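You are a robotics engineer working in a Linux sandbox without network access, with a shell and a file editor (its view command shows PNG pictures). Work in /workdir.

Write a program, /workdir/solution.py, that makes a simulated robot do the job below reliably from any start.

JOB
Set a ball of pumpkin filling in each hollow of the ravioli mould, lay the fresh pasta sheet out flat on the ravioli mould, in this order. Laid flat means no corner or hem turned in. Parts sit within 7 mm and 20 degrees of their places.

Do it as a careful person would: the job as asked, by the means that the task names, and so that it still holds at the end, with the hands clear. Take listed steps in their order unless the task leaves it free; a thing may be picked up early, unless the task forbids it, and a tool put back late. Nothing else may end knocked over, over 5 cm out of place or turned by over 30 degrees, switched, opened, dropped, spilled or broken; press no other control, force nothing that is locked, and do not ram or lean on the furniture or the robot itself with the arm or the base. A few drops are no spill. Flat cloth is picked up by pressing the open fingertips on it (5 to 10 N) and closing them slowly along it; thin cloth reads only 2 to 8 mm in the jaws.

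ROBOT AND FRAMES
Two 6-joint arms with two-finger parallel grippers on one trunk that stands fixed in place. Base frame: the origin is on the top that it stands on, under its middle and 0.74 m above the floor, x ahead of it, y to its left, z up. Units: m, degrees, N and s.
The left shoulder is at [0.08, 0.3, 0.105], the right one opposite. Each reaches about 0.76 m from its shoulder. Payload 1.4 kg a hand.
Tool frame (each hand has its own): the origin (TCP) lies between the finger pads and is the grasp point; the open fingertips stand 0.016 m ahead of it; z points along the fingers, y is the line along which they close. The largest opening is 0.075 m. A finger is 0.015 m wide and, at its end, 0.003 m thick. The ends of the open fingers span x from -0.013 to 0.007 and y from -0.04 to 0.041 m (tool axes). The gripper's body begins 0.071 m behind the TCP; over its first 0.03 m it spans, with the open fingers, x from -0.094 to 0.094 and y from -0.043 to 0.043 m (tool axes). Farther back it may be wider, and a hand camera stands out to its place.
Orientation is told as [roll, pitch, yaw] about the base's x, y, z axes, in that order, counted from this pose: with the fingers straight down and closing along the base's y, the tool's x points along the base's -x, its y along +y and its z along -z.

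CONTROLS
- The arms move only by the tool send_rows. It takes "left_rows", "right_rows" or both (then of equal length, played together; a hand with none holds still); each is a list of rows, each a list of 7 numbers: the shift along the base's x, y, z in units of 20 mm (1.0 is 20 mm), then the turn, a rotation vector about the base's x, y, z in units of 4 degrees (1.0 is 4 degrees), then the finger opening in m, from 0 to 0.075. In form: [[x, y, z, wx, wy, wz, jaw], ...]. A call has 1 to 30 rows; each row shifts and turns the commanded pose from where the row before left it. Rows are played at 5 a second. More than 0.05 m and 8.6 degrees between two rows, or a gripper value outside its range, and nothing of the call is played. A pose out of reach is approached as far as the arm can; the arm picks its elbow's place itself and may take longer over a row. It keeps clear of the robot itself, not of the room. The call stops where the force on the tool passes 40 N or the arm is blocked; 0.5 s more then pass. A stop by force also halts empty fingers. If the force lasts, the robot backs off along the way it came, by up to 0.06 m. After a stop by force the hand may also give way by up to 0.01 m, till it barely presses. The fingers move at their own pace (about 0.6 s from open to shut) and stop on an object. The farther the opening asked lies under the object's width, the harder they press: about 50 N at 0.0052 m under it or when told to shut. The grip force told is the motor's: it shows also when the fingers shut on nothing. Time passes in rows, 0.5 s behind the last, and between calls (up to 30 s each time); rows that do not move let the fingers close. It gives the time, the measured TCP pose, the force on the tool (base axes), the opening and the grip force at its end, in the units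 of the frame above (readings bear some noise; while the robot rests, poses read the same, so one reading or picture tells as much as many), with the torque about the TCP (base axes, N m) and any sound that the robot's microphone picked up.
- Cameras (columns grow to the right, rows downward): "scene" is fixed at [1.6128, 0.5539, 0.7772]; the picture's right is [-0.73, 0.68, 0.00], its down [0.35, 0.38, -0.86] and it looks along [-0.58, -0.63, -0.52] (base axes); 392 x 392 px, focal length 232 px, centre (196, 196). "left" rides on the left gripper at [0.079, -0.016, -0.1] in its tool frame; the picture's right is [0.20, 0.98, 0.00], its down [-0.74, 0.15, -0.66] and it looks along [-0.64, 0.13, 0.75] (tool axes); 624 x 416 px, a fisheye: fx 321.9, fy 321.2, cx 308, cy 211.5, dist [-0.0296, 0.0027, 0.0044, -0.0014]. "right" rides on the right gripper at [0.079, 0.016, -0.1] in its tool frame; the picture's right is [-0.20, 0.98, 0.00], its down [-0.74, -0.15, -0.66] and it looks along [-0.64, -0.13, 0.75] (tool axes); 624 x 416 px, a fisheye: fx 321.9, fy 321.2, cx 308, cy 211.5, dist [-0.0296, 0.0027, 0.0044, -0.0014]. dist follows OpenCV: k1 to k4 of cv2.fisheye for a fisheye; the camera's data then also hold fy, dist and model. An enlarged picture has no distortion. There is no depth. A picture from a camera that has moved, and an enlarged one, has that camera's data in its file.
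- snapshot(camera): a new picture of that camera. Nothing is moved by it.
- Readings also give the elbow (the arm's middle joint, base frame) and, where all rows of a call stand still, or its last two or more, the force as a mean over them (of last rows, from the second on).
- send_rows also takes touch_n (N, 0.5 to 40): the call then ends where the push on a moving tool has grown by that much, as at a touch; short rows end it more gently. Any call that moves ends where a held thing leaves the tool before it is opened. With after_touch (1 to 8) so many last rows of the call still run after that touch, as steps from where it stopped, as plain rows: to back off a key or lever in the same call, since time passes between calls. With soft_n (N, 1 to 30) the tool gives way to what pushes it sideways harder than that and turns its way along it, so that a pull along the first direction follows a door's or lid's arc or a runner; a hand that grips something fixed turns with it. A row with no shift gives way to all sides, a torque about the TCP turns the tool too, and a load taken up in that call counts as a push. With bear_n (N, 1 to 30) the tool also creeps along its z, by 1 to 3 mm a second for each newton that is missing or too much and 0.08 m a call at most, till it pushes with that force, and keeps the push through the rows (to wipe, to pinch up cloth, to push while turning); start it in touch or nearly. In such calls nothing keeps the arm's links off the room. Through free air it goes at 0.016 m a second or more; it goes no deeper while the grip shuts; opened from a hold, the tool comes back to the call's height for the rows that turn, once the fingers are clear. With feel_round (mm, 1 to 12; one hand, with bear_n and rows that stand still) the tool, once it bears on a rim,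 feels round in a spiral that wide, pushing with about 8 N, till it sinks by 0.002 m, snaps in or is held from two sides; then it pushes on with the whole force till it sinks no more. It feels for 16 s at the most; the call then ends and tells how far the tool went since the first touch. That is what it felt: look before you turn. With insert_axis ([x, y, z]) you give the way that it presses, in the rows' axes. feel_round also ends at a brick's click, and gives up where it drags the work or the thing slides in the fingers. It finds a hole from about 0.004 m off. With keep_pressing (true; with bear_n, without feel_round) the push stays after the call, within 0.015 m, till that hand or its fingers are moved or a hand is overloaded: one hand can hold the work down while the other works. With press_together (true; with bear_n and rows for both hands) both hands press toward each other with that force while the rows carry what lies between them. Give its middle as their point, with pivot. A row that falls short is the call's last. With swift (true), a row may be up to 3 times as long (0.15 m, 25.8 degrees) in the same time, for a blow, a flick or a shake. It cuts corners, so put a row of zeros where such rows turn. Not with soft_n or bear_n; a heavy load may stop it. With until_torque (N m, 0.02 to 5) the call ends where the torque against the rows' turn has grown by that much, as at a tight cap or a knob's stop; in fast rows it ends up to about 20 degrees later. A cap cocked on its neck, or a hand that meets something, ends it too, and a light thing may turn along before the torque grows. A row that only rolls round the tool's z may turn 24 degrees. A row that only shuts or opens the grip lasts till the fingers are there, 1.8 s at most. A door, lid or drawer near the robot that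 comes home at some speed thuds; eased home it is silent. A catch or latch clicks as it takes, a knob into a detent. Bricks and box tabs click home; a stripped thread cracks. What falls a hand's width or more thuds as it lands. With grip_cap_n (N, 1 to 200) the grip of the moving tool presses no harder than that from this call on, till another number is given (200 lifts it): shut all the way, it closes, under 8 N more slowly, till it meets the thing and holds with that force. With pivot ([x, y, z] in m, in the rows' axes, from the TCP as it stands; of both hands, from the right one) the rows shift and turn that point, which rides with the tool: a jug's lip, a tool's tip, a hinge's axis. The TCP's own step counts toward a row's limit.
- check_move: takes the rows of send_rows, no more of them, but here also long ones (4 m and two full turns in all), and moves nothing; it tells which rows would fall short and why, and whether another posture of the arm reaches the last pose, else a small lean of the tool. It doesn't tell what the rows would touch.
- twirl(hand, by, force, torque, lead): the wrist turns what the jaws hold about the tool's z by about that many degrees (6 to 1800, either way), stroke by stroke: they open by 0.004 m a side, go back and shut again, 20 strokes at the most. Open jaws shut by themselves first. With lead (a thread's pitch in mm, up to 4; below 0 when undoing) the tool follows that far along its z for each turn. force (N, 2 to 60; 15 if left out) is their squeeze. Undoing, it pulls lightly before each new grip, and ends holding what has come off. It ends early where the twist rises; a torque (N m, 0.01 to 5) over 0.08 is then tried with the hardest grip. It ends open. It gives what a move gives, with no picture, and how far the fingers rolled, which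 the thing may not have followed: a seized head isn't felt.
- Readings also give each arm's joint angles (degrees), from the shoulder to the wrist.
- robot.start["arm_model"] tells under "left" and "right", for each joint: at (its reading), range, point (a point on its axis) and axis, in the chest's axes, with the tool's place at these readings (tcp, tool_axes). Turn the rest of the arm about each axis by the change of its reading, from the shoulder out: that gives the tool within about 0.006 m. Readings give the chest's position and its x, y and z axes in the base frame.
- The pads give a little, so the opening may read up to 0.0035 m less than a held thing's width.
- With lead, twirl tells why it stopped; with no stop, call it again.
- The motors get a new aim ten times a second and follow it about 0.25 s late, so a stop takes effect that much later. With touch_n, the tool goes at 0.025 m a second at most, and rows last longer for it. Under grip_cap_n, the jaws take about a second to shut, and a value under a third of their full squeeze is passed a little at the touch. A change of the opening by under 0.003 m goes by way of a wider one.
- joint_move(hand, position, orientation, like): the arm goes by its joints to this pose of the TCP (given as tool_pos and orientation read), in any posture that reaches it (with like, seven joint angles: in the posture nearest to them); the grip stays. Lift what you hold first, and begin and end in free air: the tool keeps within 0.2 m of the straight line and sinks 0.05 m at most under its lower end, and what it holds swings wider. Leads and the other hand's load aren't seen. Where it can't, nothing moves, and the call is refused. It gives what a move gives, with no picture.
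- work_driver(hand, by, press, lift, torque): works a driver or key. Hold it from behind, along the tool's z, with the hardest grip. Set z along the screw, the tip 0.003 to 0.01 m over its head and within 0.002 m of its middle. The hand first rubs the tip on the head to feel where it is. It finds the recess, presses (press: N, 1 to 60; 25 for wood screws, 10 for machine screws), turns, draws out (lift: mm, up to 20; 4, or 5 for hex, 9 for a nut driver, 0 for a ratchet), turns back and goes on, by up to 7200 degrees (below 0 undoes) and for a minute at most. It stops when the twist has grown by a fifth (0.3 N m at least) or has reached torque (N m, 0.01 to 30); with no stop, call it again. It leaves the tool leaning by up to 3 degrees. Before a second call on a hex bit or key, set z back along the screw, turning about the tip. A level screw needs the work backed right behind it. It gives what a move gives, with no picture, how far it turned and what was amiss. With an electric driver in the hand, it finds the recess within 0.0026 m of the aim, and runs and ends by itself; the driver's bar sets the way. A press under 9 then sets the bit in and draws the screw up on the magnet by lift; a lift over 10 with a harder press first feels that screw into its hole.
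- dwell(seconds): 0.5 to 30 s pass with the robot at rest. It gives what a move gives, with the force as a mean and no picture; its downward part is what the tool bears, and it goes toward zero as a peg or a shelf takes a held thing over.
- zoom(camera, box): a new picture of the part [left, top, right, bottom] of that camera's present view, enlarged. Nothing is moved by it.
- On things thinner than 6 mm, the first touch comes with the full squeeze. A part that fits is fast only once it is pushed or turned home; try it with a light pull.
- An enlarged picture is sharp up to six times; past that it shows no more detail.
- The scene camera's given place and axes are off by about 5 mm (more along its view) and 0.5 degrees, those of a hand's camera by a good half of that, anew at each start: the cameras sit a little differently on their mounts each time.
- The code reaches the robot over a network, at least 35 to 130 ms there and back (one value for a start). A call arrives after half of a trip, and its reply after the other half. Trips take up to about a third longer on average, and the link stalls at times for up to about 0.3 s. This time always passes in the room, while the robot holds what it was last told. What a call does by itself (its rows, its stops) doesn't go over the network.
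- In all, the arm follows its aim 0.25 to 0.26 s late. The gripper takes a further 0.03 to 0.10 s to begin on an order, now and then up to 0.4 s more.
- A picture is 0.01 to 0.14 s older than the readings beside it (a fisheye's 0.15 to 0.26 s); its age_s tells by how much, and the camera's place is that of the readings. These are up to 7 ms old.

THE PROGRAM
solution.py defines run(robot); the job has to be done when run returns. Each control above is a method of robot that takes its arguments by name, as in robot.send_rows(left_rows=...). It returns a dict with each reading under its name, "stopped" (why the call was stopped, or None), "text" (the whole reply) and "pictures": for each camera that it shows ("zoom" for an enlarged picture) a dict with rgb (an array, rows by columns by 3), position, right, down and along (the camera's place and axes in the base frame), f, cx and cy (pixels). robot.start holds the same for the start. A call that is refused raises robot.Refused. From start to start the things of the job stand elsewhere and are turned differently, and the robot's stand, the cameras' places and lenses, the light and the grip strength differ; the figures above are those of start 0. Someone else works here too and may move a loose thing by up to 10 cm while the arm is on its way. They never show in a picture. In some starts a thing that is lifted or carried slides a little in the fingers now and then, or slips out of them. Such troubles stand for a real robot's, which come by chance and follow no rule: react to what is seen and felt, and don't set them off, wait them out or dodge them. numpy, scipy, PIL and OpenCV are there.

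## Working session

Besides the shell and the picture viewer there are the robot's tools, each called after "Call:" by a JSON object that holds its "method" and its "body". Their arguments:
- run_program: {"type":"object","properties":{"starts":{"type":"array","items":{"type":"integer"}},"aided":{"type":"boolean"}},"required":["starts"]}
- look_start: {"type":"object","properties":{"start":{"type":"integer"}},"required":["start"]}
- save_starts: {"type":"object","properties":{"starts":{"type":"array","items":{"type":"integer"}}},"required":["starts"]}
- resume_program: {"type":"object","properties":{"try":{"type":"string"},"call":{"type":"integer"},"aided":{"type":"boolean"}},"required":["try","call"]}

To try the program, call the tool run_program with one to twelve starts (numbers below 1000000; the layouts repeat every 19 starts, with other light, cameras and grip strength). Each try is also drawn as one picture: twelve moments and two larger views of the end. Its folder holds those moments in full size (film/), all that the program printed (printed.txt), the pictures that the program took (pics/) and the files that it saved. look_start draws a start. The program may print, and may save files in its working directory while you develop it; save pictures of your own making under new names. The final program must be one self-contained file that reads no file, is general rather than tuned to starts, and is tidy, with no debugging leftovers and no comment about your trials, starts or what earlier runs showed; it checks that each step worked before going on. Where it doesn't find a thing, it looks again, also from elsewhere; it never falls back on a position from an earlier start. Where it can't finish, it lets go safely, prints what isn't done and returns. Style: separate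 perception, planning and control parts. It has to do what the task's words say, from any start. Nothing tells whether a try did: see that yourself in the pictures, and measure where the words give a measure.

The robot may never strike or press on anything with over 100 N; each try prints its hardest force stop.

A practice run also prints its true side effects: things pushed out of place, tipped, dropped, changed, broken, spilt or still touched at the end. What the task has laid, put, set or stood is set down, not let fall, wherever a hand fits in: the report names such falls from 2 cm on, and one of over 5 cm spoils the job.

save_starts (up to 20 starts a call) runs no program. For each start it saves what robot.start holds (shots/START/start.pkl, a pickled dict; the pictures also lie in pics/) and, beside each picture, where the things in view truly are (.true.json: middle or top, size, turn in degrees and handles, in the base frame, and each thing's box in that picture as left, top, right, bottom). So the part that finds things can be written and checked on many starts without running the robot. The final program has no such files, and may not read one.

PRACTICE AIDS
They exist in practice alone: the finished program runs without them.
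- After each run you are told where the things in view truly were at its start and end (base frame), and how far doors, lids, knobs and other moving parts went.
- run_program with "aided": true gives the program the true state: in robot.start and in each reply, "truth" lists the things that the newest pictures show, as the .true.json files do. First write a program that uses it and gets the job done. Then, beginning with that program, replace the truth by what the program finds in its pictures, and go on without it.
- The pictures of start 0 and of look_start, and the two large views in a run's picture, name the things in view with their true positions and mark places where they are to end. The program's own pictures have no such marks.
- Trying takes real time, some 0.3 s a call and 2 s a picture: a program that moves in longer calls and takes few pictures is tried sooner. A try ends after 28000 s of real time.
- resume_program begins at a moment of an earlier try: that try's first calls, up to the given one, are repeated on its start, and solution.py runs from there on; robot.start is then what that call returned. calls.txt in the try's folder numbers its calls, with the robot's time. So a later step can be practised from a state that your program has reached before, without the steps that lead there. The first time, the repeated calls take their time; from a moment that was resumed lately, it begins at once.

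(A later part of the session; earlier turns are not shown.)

View /workdir/pics/m.png

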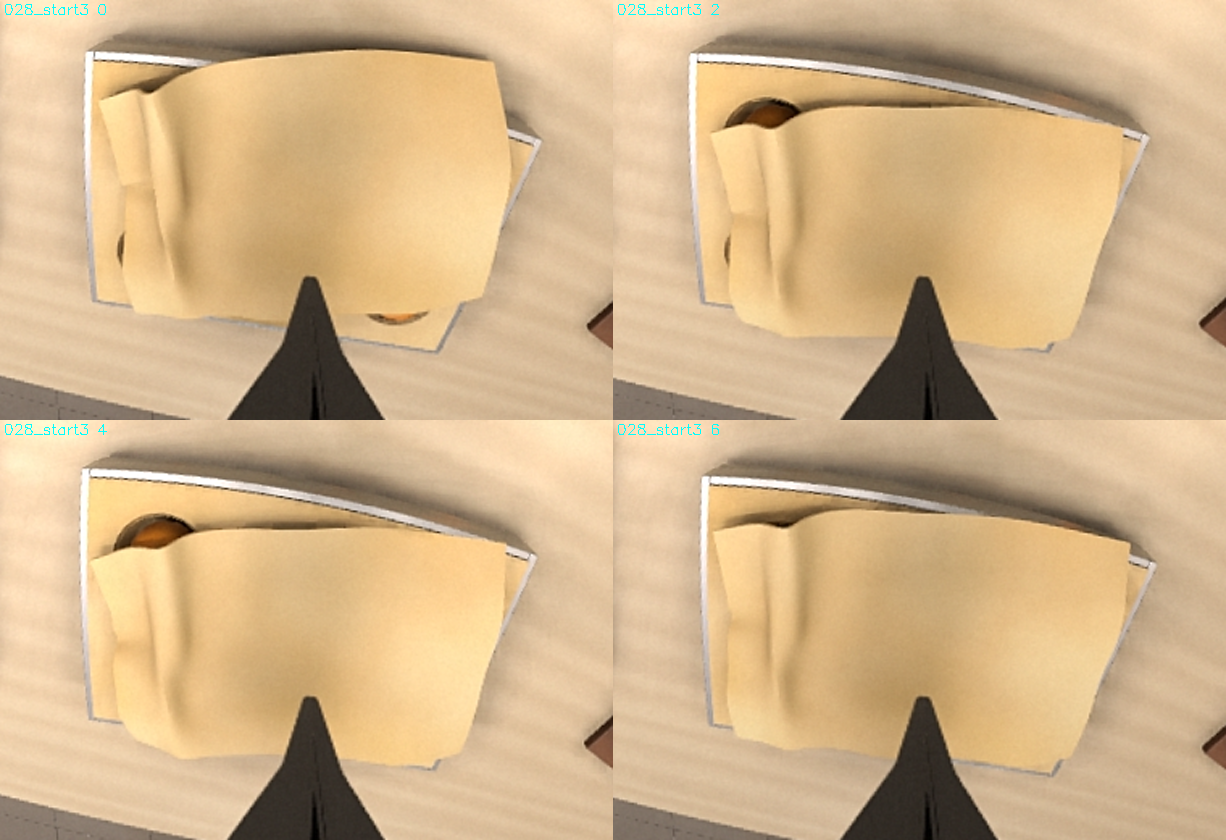

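```bash
cd /workdir; wc -l src/*.py; cat dev/build.sh; cat src/a_common.py src/b_view.py
```

```text
  135 src/a_common.py
  192 src/b_view.py
   84 src/c_ball.py
   87 src/d_mould.py
  184 src/e_sheet.py
   52 src/f_cover.py
  164 src/m_plan.py
  123 src/n_plan_sheet.py
  145 src/p_arm.py
  120 src/q_search.py
  177 src/r_fill.py
  241 src/s_cover.py
   10 src/z_run.py
 1714 total
#!/bin/bash
cd /workdir; cat src/*.py $1 dev/tail.py > solution.py; python3 -c "import ast;ast.parse(open('solution.py').read())"; date
"""Fill a ravioli mould with balls of filling and cover it with the pasta sheet.

Perception finds the things in pictures, planning turns them into hand poses,
control moves the hands and checks each step. Lengths are in metres and angles
in degrees, unless a name or a comment says otherwise.
"""
import contextlib
import copy
from dataclasses import dataclass

import cv2
import numpy as np
from scipy import ndimage
from scipy.optimize import least_squares
from scipy.spatial.transform import Rotation

# ------------------------------------------------------------------ sizes

BALL_RADIUS = 0.0152
BALL_HEIGHT = 0.018          # of its middle, on the platter
SEAT_HEIGHT = 0.021          # of its middle, in a hollow
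MOULD_TOP = 0.026
LINING = np.array([0.096, 0.066])          # half sizes of the dough in the mould
HOLLOW_RADIUS = 0.021
HOLLOWS = np.array([[x, y, 0.0] for x in (-0.062, 0.0, 0.062) for y in (-0.031, 0.031)])
MOULD = np.array([0.1, 0.07])
PLATE = np.array([0.115, 0.075])           # the pasta board is a plate with a raised block on it
PLATE_TOP = 0.008
BLOCK = np.array([0.105, 0.047])
BLOCK_TOP = 0.028
SHEET = np.array([0.095, 0.065])
SHEET_THICKNESS = 0.0014
FINGER_REACH = 0.016         # fingertips ahead of the TCP
FINGERTIP = np.array([0.0058, 0.0016, FINGER_REACH])    # its corner that the camera sees, jaws shut
FULL_OPENING = 0.075
CAMERA = np.array([0.079, 0.0, -0.1])       # a hand's camera, in tool axes
CLEAR_SIGHT = np.array([-0.47, 0.0, 0.88])  # the middle of what it sees past the fingers

UP = np.array([0.0, 0.0, 1.0])
FINGERS_DOWN = np.diag([-1.0, 1.0, -1.0])


# --------------------------------------------------------------- geometry

def turn(vector):
    """Rotation matrix of a rotation vector in radians."""
    return cv2.Rodrigues(np.asarray(vector, float))[0]


def turn_of(rotation):
    """Rotation vector, in radians, of a rotation matrix."""
    return Rotation.from_matrix(rotation).as_rotvec()


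def about_z(angle):
    return turn([0.0, 0.0, np.radians(angle)])


def attitude(roll, pitch, yaw):
    """Tool axes for an orientation as the robot tells it."""
    return Rotation.from_euler('xyz', [roll, pitch, yaw], degrees=True).as_matrix() @ FINGERS_DOWN


def heading(vector):
    return float(np.degrees(np.arctan2(vector[1], vector[0])))


def direction(angle):
    return about_z(angle)[:, 0]


def wrap(angle, period=360.0):
    return (angle + period / 2) % period - period / 2


def at_height(point, z):
    return np.array([point[0], point[1], z])


def flat_distance(a, b):
    return float(np.hypot(a[0] - b[0], a[1] - b[1]))


def unit(vectors):
    return vectors / np.linalg.norm(vectors, axis=-1, keepdims=True)


def outside(points, half):
    """How far points lie outside a rectangle round the origin; below zero inside it."""
    beyond = np.abs(np.asarray(points)[..., :2]) - half
    return np.linalg.norm(np.maximum(beyond, 0), axis=-1) + np.minimum(beyond.max(-1), 0)


def grid(half, spacing):
    """Level points all over a rectangle round the origin."""
    x, y = (np.arange(-int(h / spacing), int(h / spacing) + 1) * spacing for h in half)
    return np.array([[a, b, 0.0] for a in x for b in y])


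@dataclass
class Pose:
    """Place and axes of a thing or a tool."""
    p: np.ndarray
    R: np.ndarray

    @property
    def yaw(self):
        return heading(self.R[:, 0])

    def world(self, points):
        return np.asarray(points) @ self.R.T + self.p

    def local(self, points):
        return (np.asarray(points) - self.p) @ self.R

    def nudged(self, step):
        """Shifted by step[:3] and turned by step[3:] (radians) about its own origin."""
        return Pose(self.p + step[:3], turn(step[3:]) @ self.R)

    def slid(self, step):
        """Shifted by step[:2] on its level and turned by step[2] (radians) about the upright."""
        return self.nudged(np.array([step[0], step[1], 0.0, 0.0, 0.0, step[2]]))

    def shifted(self, offset):
        return Pose(self.p + offset, self.R)

    def carrying(self, before, other):
        """Where another pose has come to that rode along while this one came here from before."""
        return Pose(self.world(before.local(other.p)), self.R @ before.R.T @ other.R)

    def facing(self, yaw):
        """The same pose of a thing that is alike end for end, its x axis nearer to a yaw."""
        return self if abs(wrap(self.yaw - yaw)) <= 90 else Pose(self.p, self.R @ about_z(180))


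# ============================================================= PERCEPTION

class View:
    """A picture with the camera that took it."""

    def __init__(self, picture):
        self.rgb = cv2.GaussianBlur(picture['rgb'].astype(np.float32), (0, 0), 0.6)
        axes = np.array([picture['right'], picture['down'], picture['along']], float).T
        self.camera = Pose(np.array(picture['position'], float), Rotation.from_matrix(axes).as_matrix())
        self.focal = np.array([picture['f'], picture.get('fy', picture['f'])], float)
        self.centre = np.array([picture['cx'], picture['cy']], float) - 0.5
        self.fisheye = tuple(picture['dist']) if picture.get('model') == 'fisheye' else None
        self.usable = np.ones(self.rgb.shape[:2], np.float32)

    def _bend(self, angle):
        k, square = self.fisheye, angle * angle
        return 1 + square * (k[0] + square * (k[1] + square * (k[2] + square * k[3])))

    def project(self, points):
        c = self.camera.local(points)
        if self.fisheye is None:
            scale = 1 / np.maximum(c[..., 2], 1e-6)
        else:
            radius = np.hypot(c[..., 0], c[..., 1]) + 1e-12
            angle = np.minimum(np.arctan2(radius, c[..., 2]), 1.4)
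            scale = angle * self._bend(angle) / radius
        return self.centre + self.focal * c[..., :2] * scale[..., None]

    def rays(self, pixels):
        xy = (np.asarray(pixels, float) - self.centre) / self.focal
        if self.fisheye is None:
            z = np.ones(xy.shape[:-1])
        else:
            bent = np.linalg.norm(xy, axis=-1) + 1e-12
            angle = bent
            for _ in range(4):
                angle = bent / self._bend(angle)
            z = bent / np.tan(angle)
        return unit(np.concatenate([xy, z[..., None]], -1)) @ self.camera.R.T

    def on_level(self, pixels, z):
        rays = self.rays(pixels)
        reach = (z - self.camera.p[2]) / np.minimum(rays[..., 2], -1e-3)
        return self.camera.p + rays * reach[..., None]

    def middle(self):
        """The point of the table in the middle of the picture."""
        return self.on_level(np.array(self.usable.shape[::-1]) / 2, 0.0)

    def read(self, pixels, image=None):
        """Values at a 2-D array of pixel places, and whether each can be used."""
        pixels = pixels.astype(np.float32)
        u, v = pixels[..., 0], pixels[..., 1]
        values = cv2.remap(self.rgb if image is None else image, u, v, cv2.INTER_LINEAR)
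        return values, cv2.remap(self.usable, u, v, cv2.INTER_LINEAR) > 0.99

    def from_above(self, centre, half, z, cell):
        """The level z round a centre as a map: its points, colours and where it is seen."""
        steps = np.arange(-half, half + cell / 2, cell)
        x, y = np.meshgrid(centre[0] + steps, centre[1] + steps)
        points = np.dstack([x, y, np.full_like(x, z)])
        return (points, *self.read(self.project(points)))

    def without(self, mask):
        """The same view with some pixels left out of use."""
        view = copy.copy(self)
        view.usable = self.usable * ~mask
        return view

    def raised(self, height):
        """The same view from a camera that is in truth so much higher."""
        view = copy.copy(self)
        view.camera = self.camera.shifted(height * UP)
        return view

    def covered_by(self, points):
        """The pixels inside the convex outline of some points."""
        mask = np.zeros(self.usable.shape, np.uint8)
        pixels = np.round(np.clip(self.project(points), -5000, 5000)).astype(np.int32)
        cv2.fillConvexPoly(mask, cv2.convexHull(pixels), 1)
        return mask > 0


def hand_view(picture, read_tool, tool, opening, mount):
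    """A hand camera's view as from the true tool pose, its mount corrected and the fingers masked."""
    view = View(picture)
    view.camera = Pose(tool.world(read_tool.local(view.camera.p) + mount), tool.R @ read_tool.R.T @ view.camera.R)
    rows, columns = np.indices(view.usable.shape)
    view.usable[np.hypot(columns - view.centre[0], rows - view.centre[1]) > 335] = 0
    sections = ((0.0175, 0.007, 0.005), (-0.02, 0.013, 0.013), (-0.058, 0.021, 0.027))
    for side in (-1, 1):
        finger = [[x, side * (opening / 2 + y), z] for z, width, thickness in sections
                  for x in (-width, width) for y in (-0.001, thickness)]
        view.usable[view.covered_by(tool.world(finger))] = 0
    view.usable[int(view.project(tool.world([0.02, 0.0, -0.056]))[1]):] = 0
    return view


def fingertip_pixel(view, expected):
    """The topmost point of the dark finger near a pixel, or None where its background is dark too."""
    u, v = np.round(expected).astype(int)
    fine = 4
    window = cv2.resize(view.rgb[v - 22:v + 26, u - 26:u + 27].max(-1), None, fx=fine, fy=fine,
                        interpolation=cv2.INTER_CUBIC)
    dark = np.percentile(window, 3)
    labels, _ = ndimage.label(window < (dark + np.median(window[:16 * fine])) / 2)
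    sizes = np.bincount(labels[-1], minlength=2)
    rows, columns = np.nonzero(labels == 1 + sizes[1:].argmax())
    if len(rows) == 0 or rows.min() < 5 * fine:
        return None
    top = rows.min()
    tip = rows < top + 3 * fine
    behind = window[top - 5 * fine:top - 3 * fine, int(columns[tip].mean())].min()
    if behind < 2 * dark or not 13 < tip.sum() / fine ** 2 < 23:
        return None
    return np.array([u - 26 + (columns[tip].mean() + 0.5) / fine - 0.5, v - 22 + top / fine - 0.5])


def mount_error(picture, tool, opening):
    """How far a hand camera is from its given place (tool axes), told by the open fingertips."""
    view = View(picture)
    tips = tool.world([(FINGERTIP + [0, opening / 2, 0]) * [1, side, 1] for side in (-1, 1)])
    seen = [fingertip_pixel(view, pixel) for pixel in view.project(tips)]
    if any(pixel is None for pixel in seen):
        return None
    fit = least_squares(lambda shift: (view.project(tips - tool.R @ shift) - seen).ravel(),
                        np.zeros(3), x_scale=0.001)
    return fit.x if np.abs(fit.fun).max() < 1.2 and np.linalg.norm(fit.x) < 0.02 else None


def find_edges(view, pixels, normals, reach, image=None):
    """Slide each pixel along its normal to the strongest edge within reach.

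    With an image, an edge is a rise in it; without, any change of colour.
    Gives the new pixels and each edge's strength.
    """
    steps = np.arange(-reach - 1, reach + 1.25, 0.5)
    values, seen = view.read(pixels[:, None] + steps[None, :, None] * normals[:, None], image)
    slope = values[:, 3:] - values[:, :-3]
    if image is None:
        slope = np.linalg.norm(slope, axis=-1) / (values[..., 0].max(1, keepdims=True) + 20)
    slope = np.where(seen[:, 3:] & seen[:, :-3], slope, np.nan)
    peak = 1 + np.nan_to_num(slope[:, 1:-1], nan=-1e6).argmax(1)
    before, top, after = (slope[np.arange(len(peak)), peak + k] for k in (-1, 0, 1))
    good = (top >= before) & (top >= after) & (seen.mean(1) > 0.6)
    fraction = np.nan_to_num(0.5 * (after - before) / (2 * top - before - after + 1e-6))
    offset = steps[peak] + 0.75 + 0.5 * np.clip(fraction, -1, 1)
    return pixels + offset[:, None] * normals, np.where(good, top, 0)


def rectangle_outline(half, spacing):
    """Points along a rectangle's sides, with their outward normals."""
    points, normals = [], []
    for axis in (0, 1):
        along = np.arange(spacing / 2, half[1 - axis] - 0.004, spacing)
        for sign in (-1, 1):
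            for place in np.r_[-along[::-1], along]:
                point, normal = np.zeros(3), np.zeros(3)
                point[axis], point[1 - axis], normal[axis] = sign * half[axis], place, sign
                points.append(point)
                normals.append(normal)
    return np.array(points), np.array(normals)


def image_normals(view, points, normals):
    """Pixels of level outline points, and the outline's outward normals in the picture."""
    pixels = view.project(points)
    tangents = unit(view.project(points + 0.001 * np.cross(UP, normals)) - pixels)
    across = tangents[:, ::-1] * [1, -1]
    outward = view.project(points + 0.001 * normals) - pixels
    return pixels, across * np.sign((across * outward).sum(1))[:, None]


def window_mean(values, seen, window):
    """Mean of the seen values in a window round each cell of a map, and the share that is seen."""
    kernel = (window / window.sum()).astype(np.float32)
    share = cv2.filter2D(seen.astype(np.float32), -1, kernel, borderType=cv2.BORDER_CONSTANT)
    total = cv2.filter2D(values * seen, -1, kernel, borderType=cv2.BORDER_CONSTANT)
    return total / np.maximum(share, 1e-3), share


def best_poses(scores, yaws, points, centre, half, least, count):
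    """The level poses at the peaks of maps of scores, one map for each yaw; best first."""
    best, best_yaw = scores.max(0), yaws[scores.argmax(0)]
    best[np.abs(points - centre)[..., :2].max(-1) > half] = 0
    poses = []
    while len(poses) < count and best.max() >= least:
        at = np.unravel_index(best.argmax(), best.shape)
        poses.append(Pose(points[at], about_z(best_yaw[at])))
        best[np.linalg.norm(points - points[at], axis=-1) < 0.025] = 0
    return poses
```

```bash
cd /workdir; cat src/c_ball.py src/d_mould.py
```

```text
# ------------------------------------------------------------------ balls

def filling_mask(view):
    red, green, blue = np.moveaxis(cv2.GaussianBlur(view.rgb, (0, 0), 0.8), -1, 0)
    orange = (blue < 0.56 * green) & (blue < 0.36 * red) & (green < 0.74 * red) & (red > 45)
    return ndimage.binary_opening(ndimage.binary_fill_holes(orange))


def ring_pixels(view, axis, angle, count=48):
    """Pixels on a cone round a line of sight, with their outward normals."""
    first = unit(np.cross(axis, view.camera.R[:, 0]))
    around = np.linspace(0, 2 * np.pi, count, endpoint=False)[:, None]
    spokes = np.cos(around) * first + np.sin(around) * np.cross(axis, first)
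    pixels = view.project(view.camera.p + axis + np.tan(angle) * spokes)
    return pixels, unit(pixels - view.project(view.camera.p + axis))


def fit_cone(rays, axis, angle, pixel):
    """The axis and half angle of the cone on which most rays lie, and which do."""
    def misses(x):
        return (np.arccos(np.clip(rays @ unit(turn(x[:3]) @ axis), -1, 1)) - x[3]) / pixel

    fit = least_squares(lambda x: np.r_[misses(x), x[:3] @ axis / pixel], np.r_[0, 0, 0, angle],
                        loss='cauchy', f_scale=0.8, x_scale=pixel)
    return turn(fit.x[:3]) @ axis, fit.x[3], np.abs(misses(fit.x)) < 1.3


@dataclass
class Ball:
    p: np.ndarray          # its middle, placed along the line of sight by its apparent size
    sight: np.ndarray      # that line's direction
    whole: float           # the share of its outline that was seen

    def on_level(self, z):
        return self.p + self.sight * (z - self.p[2]) / min(self.sight[2], -1e-3)


def find_balls(view):
    """Every round orange thing in a view, taken to be a ball."""
    labels, count = ndimage.label(filling_mask(view))
    pixel = 1 / view.focal[0]
    balls = []
    for index, box in enumerate(ndimage.find_objects(labels), 1):
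        blob = np.pad(labels[box] == index, 1)
        if blob.sum() < 20:
            continue
        depth = ndimage.distance_transform_edt(blob)
        smallest = max(2.5, 0.55 * depth.max())
        while True:
            row, column = np.unravel_index(depth.argmax(), depth.shape)
            radius = depth[row, column]
            if radius < smallest:
                break
            rows, columns = np.indices(depth.shape)
            depth[np.hypot(rows - row, columns - column) < 1.6 * radius] = 0
            axis = view.rays([box[1].start + column - 1, box[0].start + row - 1])
            ball = fit_ball(view, axis, (radius + 0.5) * pixel)
            if ball is not None and all(ball.sight @ other.sight < np.cos(radius * pixel) for other in balls):
                balls.append(ball)
    return balls


def fit_ball(view, axis, angle):
    pixel = 1 / view.focal[0]
    for reach in (max(3.0, 0.3 * angle / pixel), max(2.0, 0.12 * angle / pixel), 2.0):
        pixels, normals = ring_pixels(view, axis, angle)
        found, strength = find_edges(view, pixels, normals, round(reach))
        good = strength > 0.06
        if good.sum() < 12:
            return None
        axis, angle, inside = fit_cone(view.rays(found[good]), axis, angle, pixel)
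        if not 2 * pixel < angle < 0.4:
            return None
    if inside.sum() < 14:
        return None
    return Ball(view.camera.p + axis * BALL_RADIUS / np.sin(angle), axis, inside.sum() / len(pixels))


def ball_near(view, point):
    """The ball whose middle is expected near a point, or None."""
    towards = point - view.camera.p
    ball = fit_ball(view, unit(towards), BALL_RADIUS / np.linalg.norm(towards))
    return ball if ball is not None and np.linalg.norm(ball.p - point) < 0.014 else None

# ------------------------------------------------------------------ mould

def ring_mean(values, seen, inner, outer, cell):
    """Mean of the seen values in a ring round each cell of a map, and the share that is seen."""
    steps = np.arange(-int(outer / cell), int(outer / cell) + 1) * cell
    distance = np.hypot(*np.meshgrid(steps, steps))
    return window_mean(values, seen, (distance >= inner) & (distance <= outer))


def mould_guesses(view, centre, half, yaws, count):
    """Level poses at which a map shows six dark discs in a field of dough, best first."""
    cell = 0.003
    points, colours, seen = view.from_above(centre, half + 0.12, MOULD_TOP, cell)
    green, blue = colours[..., 1] + 10, colours[..., 2] + 10
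    disc, disc_seen = ring_mean(green, seen, 0, 0.017, cell)
    ring, ring_seen = ring_mean(green, seen, 0.023, 0.029, cell)
    spread = np.sqrt(np.maximum(ring_mean(green ** 2, seen, 0.023, 0.029, cell)[0] - ring ** 2, 0))
    yellow = 1 - ring_mean(blue, seen, 0.023, 0.029, cell)[0] / (ring + 1)
    hollow = np.clip((ring - disc - 0.7 * spread) / (ring + 1), -0.05, 0.2) * np.clip(yellow / 0.08 - 1.5, 0, 1)
    hollow = np.where((disc_seen > 0.35) & (ring_seen > 0.35), hollow, 0.02).astype(np.float32)
    hollow = cv2.GaussianBlur(cv2.dilate(hollow, np.ones((3, 3))), (0, 0), 1.0)

    def shifted(offset):
        move = np.float32([[1, 0, -offset[0] / cell], [0, 1, -offset[1] / cell]])
        return cv2.warpAffine(hollow, move, hollow.shape[::-1], borderValue=0.02)

    scores = np.array([sum(shifted(o) for o in HOLLOWS @ about_z(yaw).T) for yaw in yaws])
    return best_poses(scores, yaws, points, centre, half, 0.3, count)


def fit_mould(view, pose, tilt_spread):
    """Refine a mould's pose on the edges of its hollows and lining; gives it and its support."""
    spokes = np.array([direction(angle) for angle in range(0, 360, 12)])
    border, border_normals = rectangle_outline(LINING, 0.006)
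    model = np.vstack([(HOLLOWS[:, None] + HOLLOW_RADIUS * spokes).reshape(-1, 3), border])
    outward = np.vstack([np.tile(spokes, (len(HOLLOWS), 1)), border_normals])
    parts = np.r_[np.repeat(np.arange(6), len(spokes)), 8 + border_normals @ [1, 2, 0]].astype(int)
    rims = parts < 6
    scale = view.focal[0] / np.linalg.norm(pose.p - view.camera.p)
    around = cv2.dilate(view.rgb[..., 0], np.ones((9, 9)))
    around = cv2.GaussianBlur(around, (0, 0), 6) + 20
    light, grey = (view.rgb @ np.float32(mix) / around for mix in ((0.5, 0.5, 0), (-0.6, -0.4, 1)))
    for reach in (0.007, 0.005, 0.003, 0.002, 0.0015):
        pixels, normals = image_normals(view, pose.world(model), outward @ pose.R.T)
        reach = max(2, round(reach * scale))
        found, strength = np.zeros_like(pixels), np.zeros(len(pixels))
        found[rims], strength[rims] = find_edges(view, pixels[rims], normals[rims], reach, light)
        found[~rims], strength[~rims] = find_edges(view, pixels[~rims], normals[~rims], reach, grey)
        good = strength > 0.03
        if good.sum() < 40:
            return pose, 0.0

        def misses(step, start=pose):
            moved = start.nudged(step)
            edges = ((view.project(moved.world(model[good])) - found[good]) * normals[good]).sum(1)
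            level = np.r_[moved.R[:2, 2] / np.radians(tilt_spread), (moved.p[2] - MOULD_TOP) / (0.005 * tilt_spread)]
            return np.r_[edges, np.tile(level, 4) / 2]

        fit = least_squares(misses, np.zeros(6), loss='soft_l1', f_scale=0.6, x_scale=[0.001] * 3 + [0.01] * 3)
        pose = pose.nudged(fit.x)
    agrees = np.zeros(len(model), bool)
    agrees[good] = np.abs(fit.fun[:good.sum()]) < max(1.0, 0.0008 * scale)
    seen = view.read(pixels[None])[1][0]
    shares = [agrees[parts == part].sum() / (seen & (parts == part)).sum()
              for part in np.unique(parts) if (seen & (parts == part)).sum() >= 10]
    if len(shares) < 4:
        return pose, 0.0
    return pose, float(np.mean(shares) - 0.12 * sum(share < 0.25 for share in shares) - 0.015 * (10 - len(shares)))


def find_mould(view, centre, half, yaw=None, tilt_spread=3.0, least=0.55):
    """The pose of the middle of the mould's top, within half of a centre and near a yaw if given."""
    yaws = np.arange(0, 180, 4) if yaw is None else yaw + np.arange(-9, 10, 3)
    guesses = mould_guesses(view, centre, half, yaws, 1 if half < 0.03 else 5)
    bare = view.without(ndimage.binary_dilation(filling_mask(view), iterations=2))
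    pose, support = max((fit_mould(bare, guess, tilt_spread) for guess in guesses),
                        key=lambda fit: fit[1], default=(None, 0))
    return pose if support > least else None


def filled_hollows(view, mould):
    """For each hollow, whether a ball is seen in it, and whether the hollow is in sight."""
    tops = view.project(mould.world(HOLLOWS + [0, 0, 0.002]))
    filling = cv2.blur(filling_mask(view).astype(np.float32), (5, 5))
    covered, seen = (values[0] for values in view.read(tops[None], filling))
    return covered > 0.5, seen
```

```bash
cd /workdir; cat src/e_sheet.py src/f_cover.py
```

```text
# -------------------------------------------------------- sheet and board

@dataclass
class Support:
    """A raised level top that the sheet can lie on."""
    pose: Pose
    half: np.ndarray

    def overhang(self, points):
        return outside(self.pose.local(points), self.half)

    def outward(self, points):
        local = self.pose.local(points)
        beyond = np.sign(local) * np.maximum(np.abs(local) - np.r_[self.half, np.inf], 0)
        return unit(beyond + [1e-9, 0, 0]) @ self.pose.R.T


def drape(points, supports):
    """Where points of a flat sheet come to lie when it hangs from its supports down to the table."""
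    overhangs = [0.0, 0.015, 0.025, 0.032, 0.043, 0.06]
    sag = [0.0, 0.02, 0.18, 0.43, 0.93, 1.0]
    pull = [0.0, 0.0, 0.0005, 0.002, 0.006, 0.007]
    result = points * [1, 1, 0]
    for support in supports:
        overhang = support.overhang(points)
        hung = points - support.outward(points) * np.interp(overhang, overhangs, pull)[:, None]
        hung[:, 2] = SHEET_THICKNESS + support.pose.p[2] * (1 - np.interp(overhang, overhangs, sag))
        result = np.where(hung[:, 2:] > result[:, 2:], hung, result)
    return result


def tints(view):
    """How red and how yellow each pixel is, whatever its brightness."""
    red, green, blue = np.moveaxis(np.log(cv2.GaussianBlur(view.rgb, (0, 0), 0.9) + 4), -1, 0)
    return red - green, green - blue


def dough_image(view):
    """High on pasta, lower on the table and lowest on the board and the filling."""
    redness, yellowness = tints(view)
    too_red = np.clip(redness - 0.25, 0, np.where(yellowness > 0.55, 0.18, 0.08))
    return (np.minimum(yellowness, 0.55) - 2.5 * too_red).astype(np.float32)


def board_mask(view):
    redness, yellowness = tints(view)
    green = view.rgb[..., 1]
    wood = (redness > 0.25) & (yellowness < 0.55) & (green > 14) & (green < 0.7 * np.percentile(green, 90))
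    return ndimage.binary_closing(ndimage.binary_opening(wood, iterations=2), iterations=2)


def band_mean(values, seen, centre, half, yaw, cell):
    """Mean of the seen values in a turned rectangle beside each cell of a map, and the share that is seen."""
    steps = np.arange(-int(0.15 / cell), int(0.15 / cell) + 1) * cell
    cells = np.dstack([*np.meshgrid(steps, steps), np.zeros((len(steps),) * 2)]) @ about_z(yaw)
    return window_mean(values, seen, outside(cells[..., :2] - centre, half) < 0)


def sheet_guesses(view, dough, centre, half, yaws, count):
    """Flat poses at which a map shows a patch of dough of the sheet's size, best first."""
    cell, band = 0.005, 0.009
    points, _, seen = view.from_above(centre, half + 0.14, 0.02, cell)
    values = view.read(view.project(points), dough)[0]
    scores = []
    for yaw in yaws:
        core, core_seen = band_mean(values, seen, np.zeros(2), SHEET - 0.01, yaw, cell)
        score = np.where((core_seen > 0.4) & (core > 0.24), 0.0, -1.0)
        for normal in np.array([[1, 0], [-1, 0], [0, 1], [0, -1]]):
            size = np.where(normal, band, SHEET - 0.005)
            (inner, inner_seen), (outer, outer_seen) = (
                band_mean(values, seen, normal * (SHEET + side * (band + 0.004)), size, yaw, cell) for side in (-1, 1))
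            step = np.minimum(inner, core + 0.02) - outer
            score += np.where(np.minimum(inner_seen, outer_seen) > 0.3, np.clip(step, -0.05, 0.14), 0.03)
        scores.append(score)
    return best_poses(np.array(scores), yaws, points, centre, half, 0.2, count)


def fit_sheet(view, dough, pose, supports, focus=None, height_spread=0.01):
    """Refine a sheet's flat pose on its outline, above all near a focus.

    The camera's height may be off by about height_spread, which the sheet's apparent size tells.
    Gives the pose, its support, and the view from the camera's height so found.
    """
    model, outward = rectangle_outline(SHEET, 0.004)
    sides = (outward @ [1, 2, 0]).astype(int)
    scale, given = view.focal[0] / np.linalg.norm(pose.p - view.camera.p), view.camera.p[2]
    for reach in (0.018, 0.011, 0.006, 0.004):
        flat = pose.world(model)
        points = drape(flat, supports)
        pixels, normals = image_normals(view, points, outward @ pose.R.T)
        found, strength = find_edges(view, pixels, normals, max(2, round(reach * scale)), -dough)
        overhang = np.min([support.overhang(flat) for support in supports], 0)
        facing = ((outward @ pose.R.T) * (view.camera.p - points)).sum(1) > 0
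        trust = np.interp(overhang, [0.012, 0.028], [1, 0]) * np.where(facing, 0.6, 0.85) + np.where(facing, 0.4, 0.15)
        if focus is not None:
            trust *= 0.1 + 1 / (1 + (np.linalg.norm((flat - focus)[:, :2], axis=1) / 0.085) ** 6)
        good = strength > 0.015
        if good.sum() < 25:
            return pose, 0.0, view
        rays = view.rays(found)
        hit = view.on_level(found, points[:, 2]) + flat - points
        weight = trust * np.clip(-rays[:, 2], 0.2, 1) * good

        def misses(step, start=pose):
            moved = hit - rays * step[3] / np.minimum(rays[:, 2:], -0.1)
            return ((start.slid(step).local(moved) - model) * outward).sum(1)

        def residuals(step, lift=view.camera.p[2] - given):
            return np.r_[misses(step) * weight, 0.05 * step[:2], 0.005 * step[2],
                         np.full(4, (lift + step[3]) * 0.001 / height_spread)]

        fit = least_squares(residuals, np.zeros(4), loss='cauchy', f_scale=0.1 * reach + 0.0003,
                            x_scale=[0.001, 0.001, 0.01, 0.002])
        pose, view = pose.slid(fit.x), view.raised(fit.x[3])
    agrees = good & (np.abs(misses(fit.x)) * np.clip(-rays[:, 2], 0.2, 1) < 0.0035)
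    seen = view.read(pixels[None])[1][0]
    if focus is not None:
        return pose, float(np.average(agrees, weights=seen * trust ** 2 + 1e-6)), view
    shares = [agrees[seen & (sides == side)].mean() for side in np.unique(sides) if (seen & (sides == side)).sum() > 7]
    return pose, float(np.mean(shares + [0.3] * (4 - len(shares)))), view


def fit_board(view, sheet, near=None, anywhere=False):
    """The top of the block of the board under or beside a sheet, or None, and the share of its silhouette that fits."""
    wood = board_mask(view) & (view.usable > 0)
    rows, columns = np.indices(wood.shape)
    pixels = np.dstack([columns, rows]).astype(float)
    middle = sheet.p if anywhere else near.p
    distance = np.linalg.norm((view.on_level(pixels, 0.015) - middle)[..., :2], axis=-1)
    labels, count = ndimage.label(wood & (distance < 0.26))
    wood = np.isin(labels, [k for k in range(1, count + 1)
                            if distance[labels == k].min() < 0.13 and (labels == k).sum() > 30])
    border = wood & ~ndimage.binary_erosion(wood)
    if border.sum() < 40:
        return None, 0.0
    every = max(1, border.sum() // 350)
    hidden = ndimage.binary_dilation(view.usable == 0, iterations=4, border_value=1)
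    hidden |= view.covered_by(sheet.world(grid(SHEET + 0.008, 0.004)))
    free = ~hidden[border][::every]
    crossings = [(view.on_level(pixels[border][::every], z), half)
                 for z, half in ((0.0, PLATE), (PLATE_TOP, PLATE), (BLOCK_TOP - 0.001, BLOCK))]
    if free.sum() < 20:
        return None, 0.0

    def misses(step, start):
        board = start.slid(step)
        beyond = np.min([outside(board.local(points), half) for points, half in crossings], 0)
        return np.where(free, beyond, np.maximum(beyond, 0))

    centre = at_height((crossings[1][0].mean(0) + sheet.p) / 2, BLOCK_TOP)
    starts = [near] * (near is not None) + [Pose(centre, about_z(yaw)) for yaw in range(0, 180, 20)] * anywhere
    fits = []
    for board in starts:
        for tolerance in (0.01, 0.002):
            fit = least_squares(misses, np.zeros(3), loss='soft_l1' if tolerance > 0.005 else 'cauchy',
                                f_scale=tolerance, x_scale=[0.001, 0.001, 0.01], args=(board,), max_nfev=30)
            board = board.slid(fit.x)
        fits.append((fit.cost, np.mean(np.abs(fit.fun[free]) < 0.005), board))
    _, agreeing, board = min(fits, key=lambda fit: fit[0])
    return board, agreeing


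def find_sheet(view, centre, half, mould, last_board=None):
    """The flat pose of a sheet that is not on the mould, with its board's pose or None; None if there is no sheet."""
    view = view.without(view.covered_by(mould.world(grid(MOULD, 0.005))))
    dough = dough_image(view)
    results = []
    for guess in sheet_guesses(view, dough, centre, half, np.arange(0, 180, 7.5), 3):
        sheet, board, seen_from = fit_sheet(view, dough, guess, [Support(guess, SHEET + 0.1)])[0], last_board, view
        for least in (0.35, 0.6):
            board, agreeing = fit_board(seen_from, sheet, board, least < 0.5 or board is None)
            board = board if agreeing > least else None
            sheet, support, seen_from = fit_sheet(view, dough, sheet, supports_of(board, mould))
        results.append((support + 0.15 * agreeing, sheet, board))
        if support > 0.75 and board is not None:
            break
    support, sheet, board = max(results, key=lambda result: result[0], default=(0, None, None))
    return (sheet, board) if support > 0.62 else None


def supports_of(board, mould):
    return [Support(mould, MOULD)] + ([] if board is None else [Support(board, BLOCK)])


# ------------------------------------------------- the sheet on the mould

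LAID = np.array([0.092, 0.0655])       # half sizes of the sheet as it lies over the balls


def hem_height(points):
    """How high the sheet's hems stand over the mould's top at points in its axes; the balls bear them up."""
    borne = np.interp(np.abs(points[..., 0]), [0.05, 0.09], [0.0065, 0.002])
    return borne - np.interp(outside(points, MOULD), [0.0, 0.015, 0.03, 0.045], [0.0, 0.004, 0.014, 0.028])


def cover_map(view, mould, cell):
    """A map, in the mould's axes, of where a sheet lies on or beside it: 1 for sheet, -1 for none, 0 if unknown.

    The sheet is of one colour with the lining, so before that only a bare ball tells anything.
    """
    steps = np.arange(-0.2, 0.2 + cell / 2, cell)
    cells = np.dstack([*np.meshgrid(steps, steps), np.zeros((len(steps),) * 2)])
    points = cells + hem_height(cells)[..., None] * UP
    pixels = view.project(mould.world(points))
    dough, seen = view.read(pixels, dough_image(view))
    ball = view.read(pixels, filling_mask(view).astype(np.float32))[0] > 0.5
    eye = mould.local(view.camera.p)
    beyond = outside(eye + (points - eye) * eye[2] / (eye - points)[..., 2:], LINING)
    inner, outer = seen & (beyond < 0) & ~ball, seen & (beyond > 0.015) & (beyond < 0.05)
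    if inner.sum() < 500 or outer.sum() < 500:
        return cells, np.zeros_like(dough)
    pasta = np.median(dough[inner])
    table = min(np.percentile(dough[outer], 60), pasta - 0.05)
    cover = np.clip((dough - (pasta + table) / 2) / (0.3 * (pasta - table)), -1, 1)
    return cells, (np.where(beyond > 0.0005, cover, -1.0 * ball) * seen).astype(np.float32)


def sheet_on_mould(view, mould):
    """The pose of the sheet in the mould's axes, and the area in which the picture speaks against it."""
    cell = 0.001
    cells, cover = cover_map(view, mould, cell)
    window = tuple(int(round(2 * half / cell)) | 1 for half in LAID)
    best = -np.inf, None
    for yaw in np.arange(-36, 36.1, 1.0):
        places = cells @ about_z(yaw).T
        pixels = ((places[..., :2] - cells[0, 0, :2]) / cell).astype(np.float32)
        turned = cv2.remap(cover, pixels[..., 0], pixels[..., 1], cv2.INTER_LINEAR)
        area = cv2.boxFilter(turned, -1, window, normalize=False, borderType=cv2.BORDER_CONSTANT) * cell ** 2
        score = area - 0.008 * np.linalg.norm(places, axis=-1) - 4e-6 * abs(yaw)
        at = np.unravel_index(score.argmax(), score.shape)
        if score[at] > best[0]:
            best = score[at], Pose(places[at], about_z(yaw))
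    beyond = outside(best[1].local(cells), LAID)
    amiss = (beyond < -0.003) & (cover < -0.5) | (beyond > 0.005) & (beyond < 0.03) & (cover > 0.5)
    return best[1], amiss.sum() * cell ** 2
```

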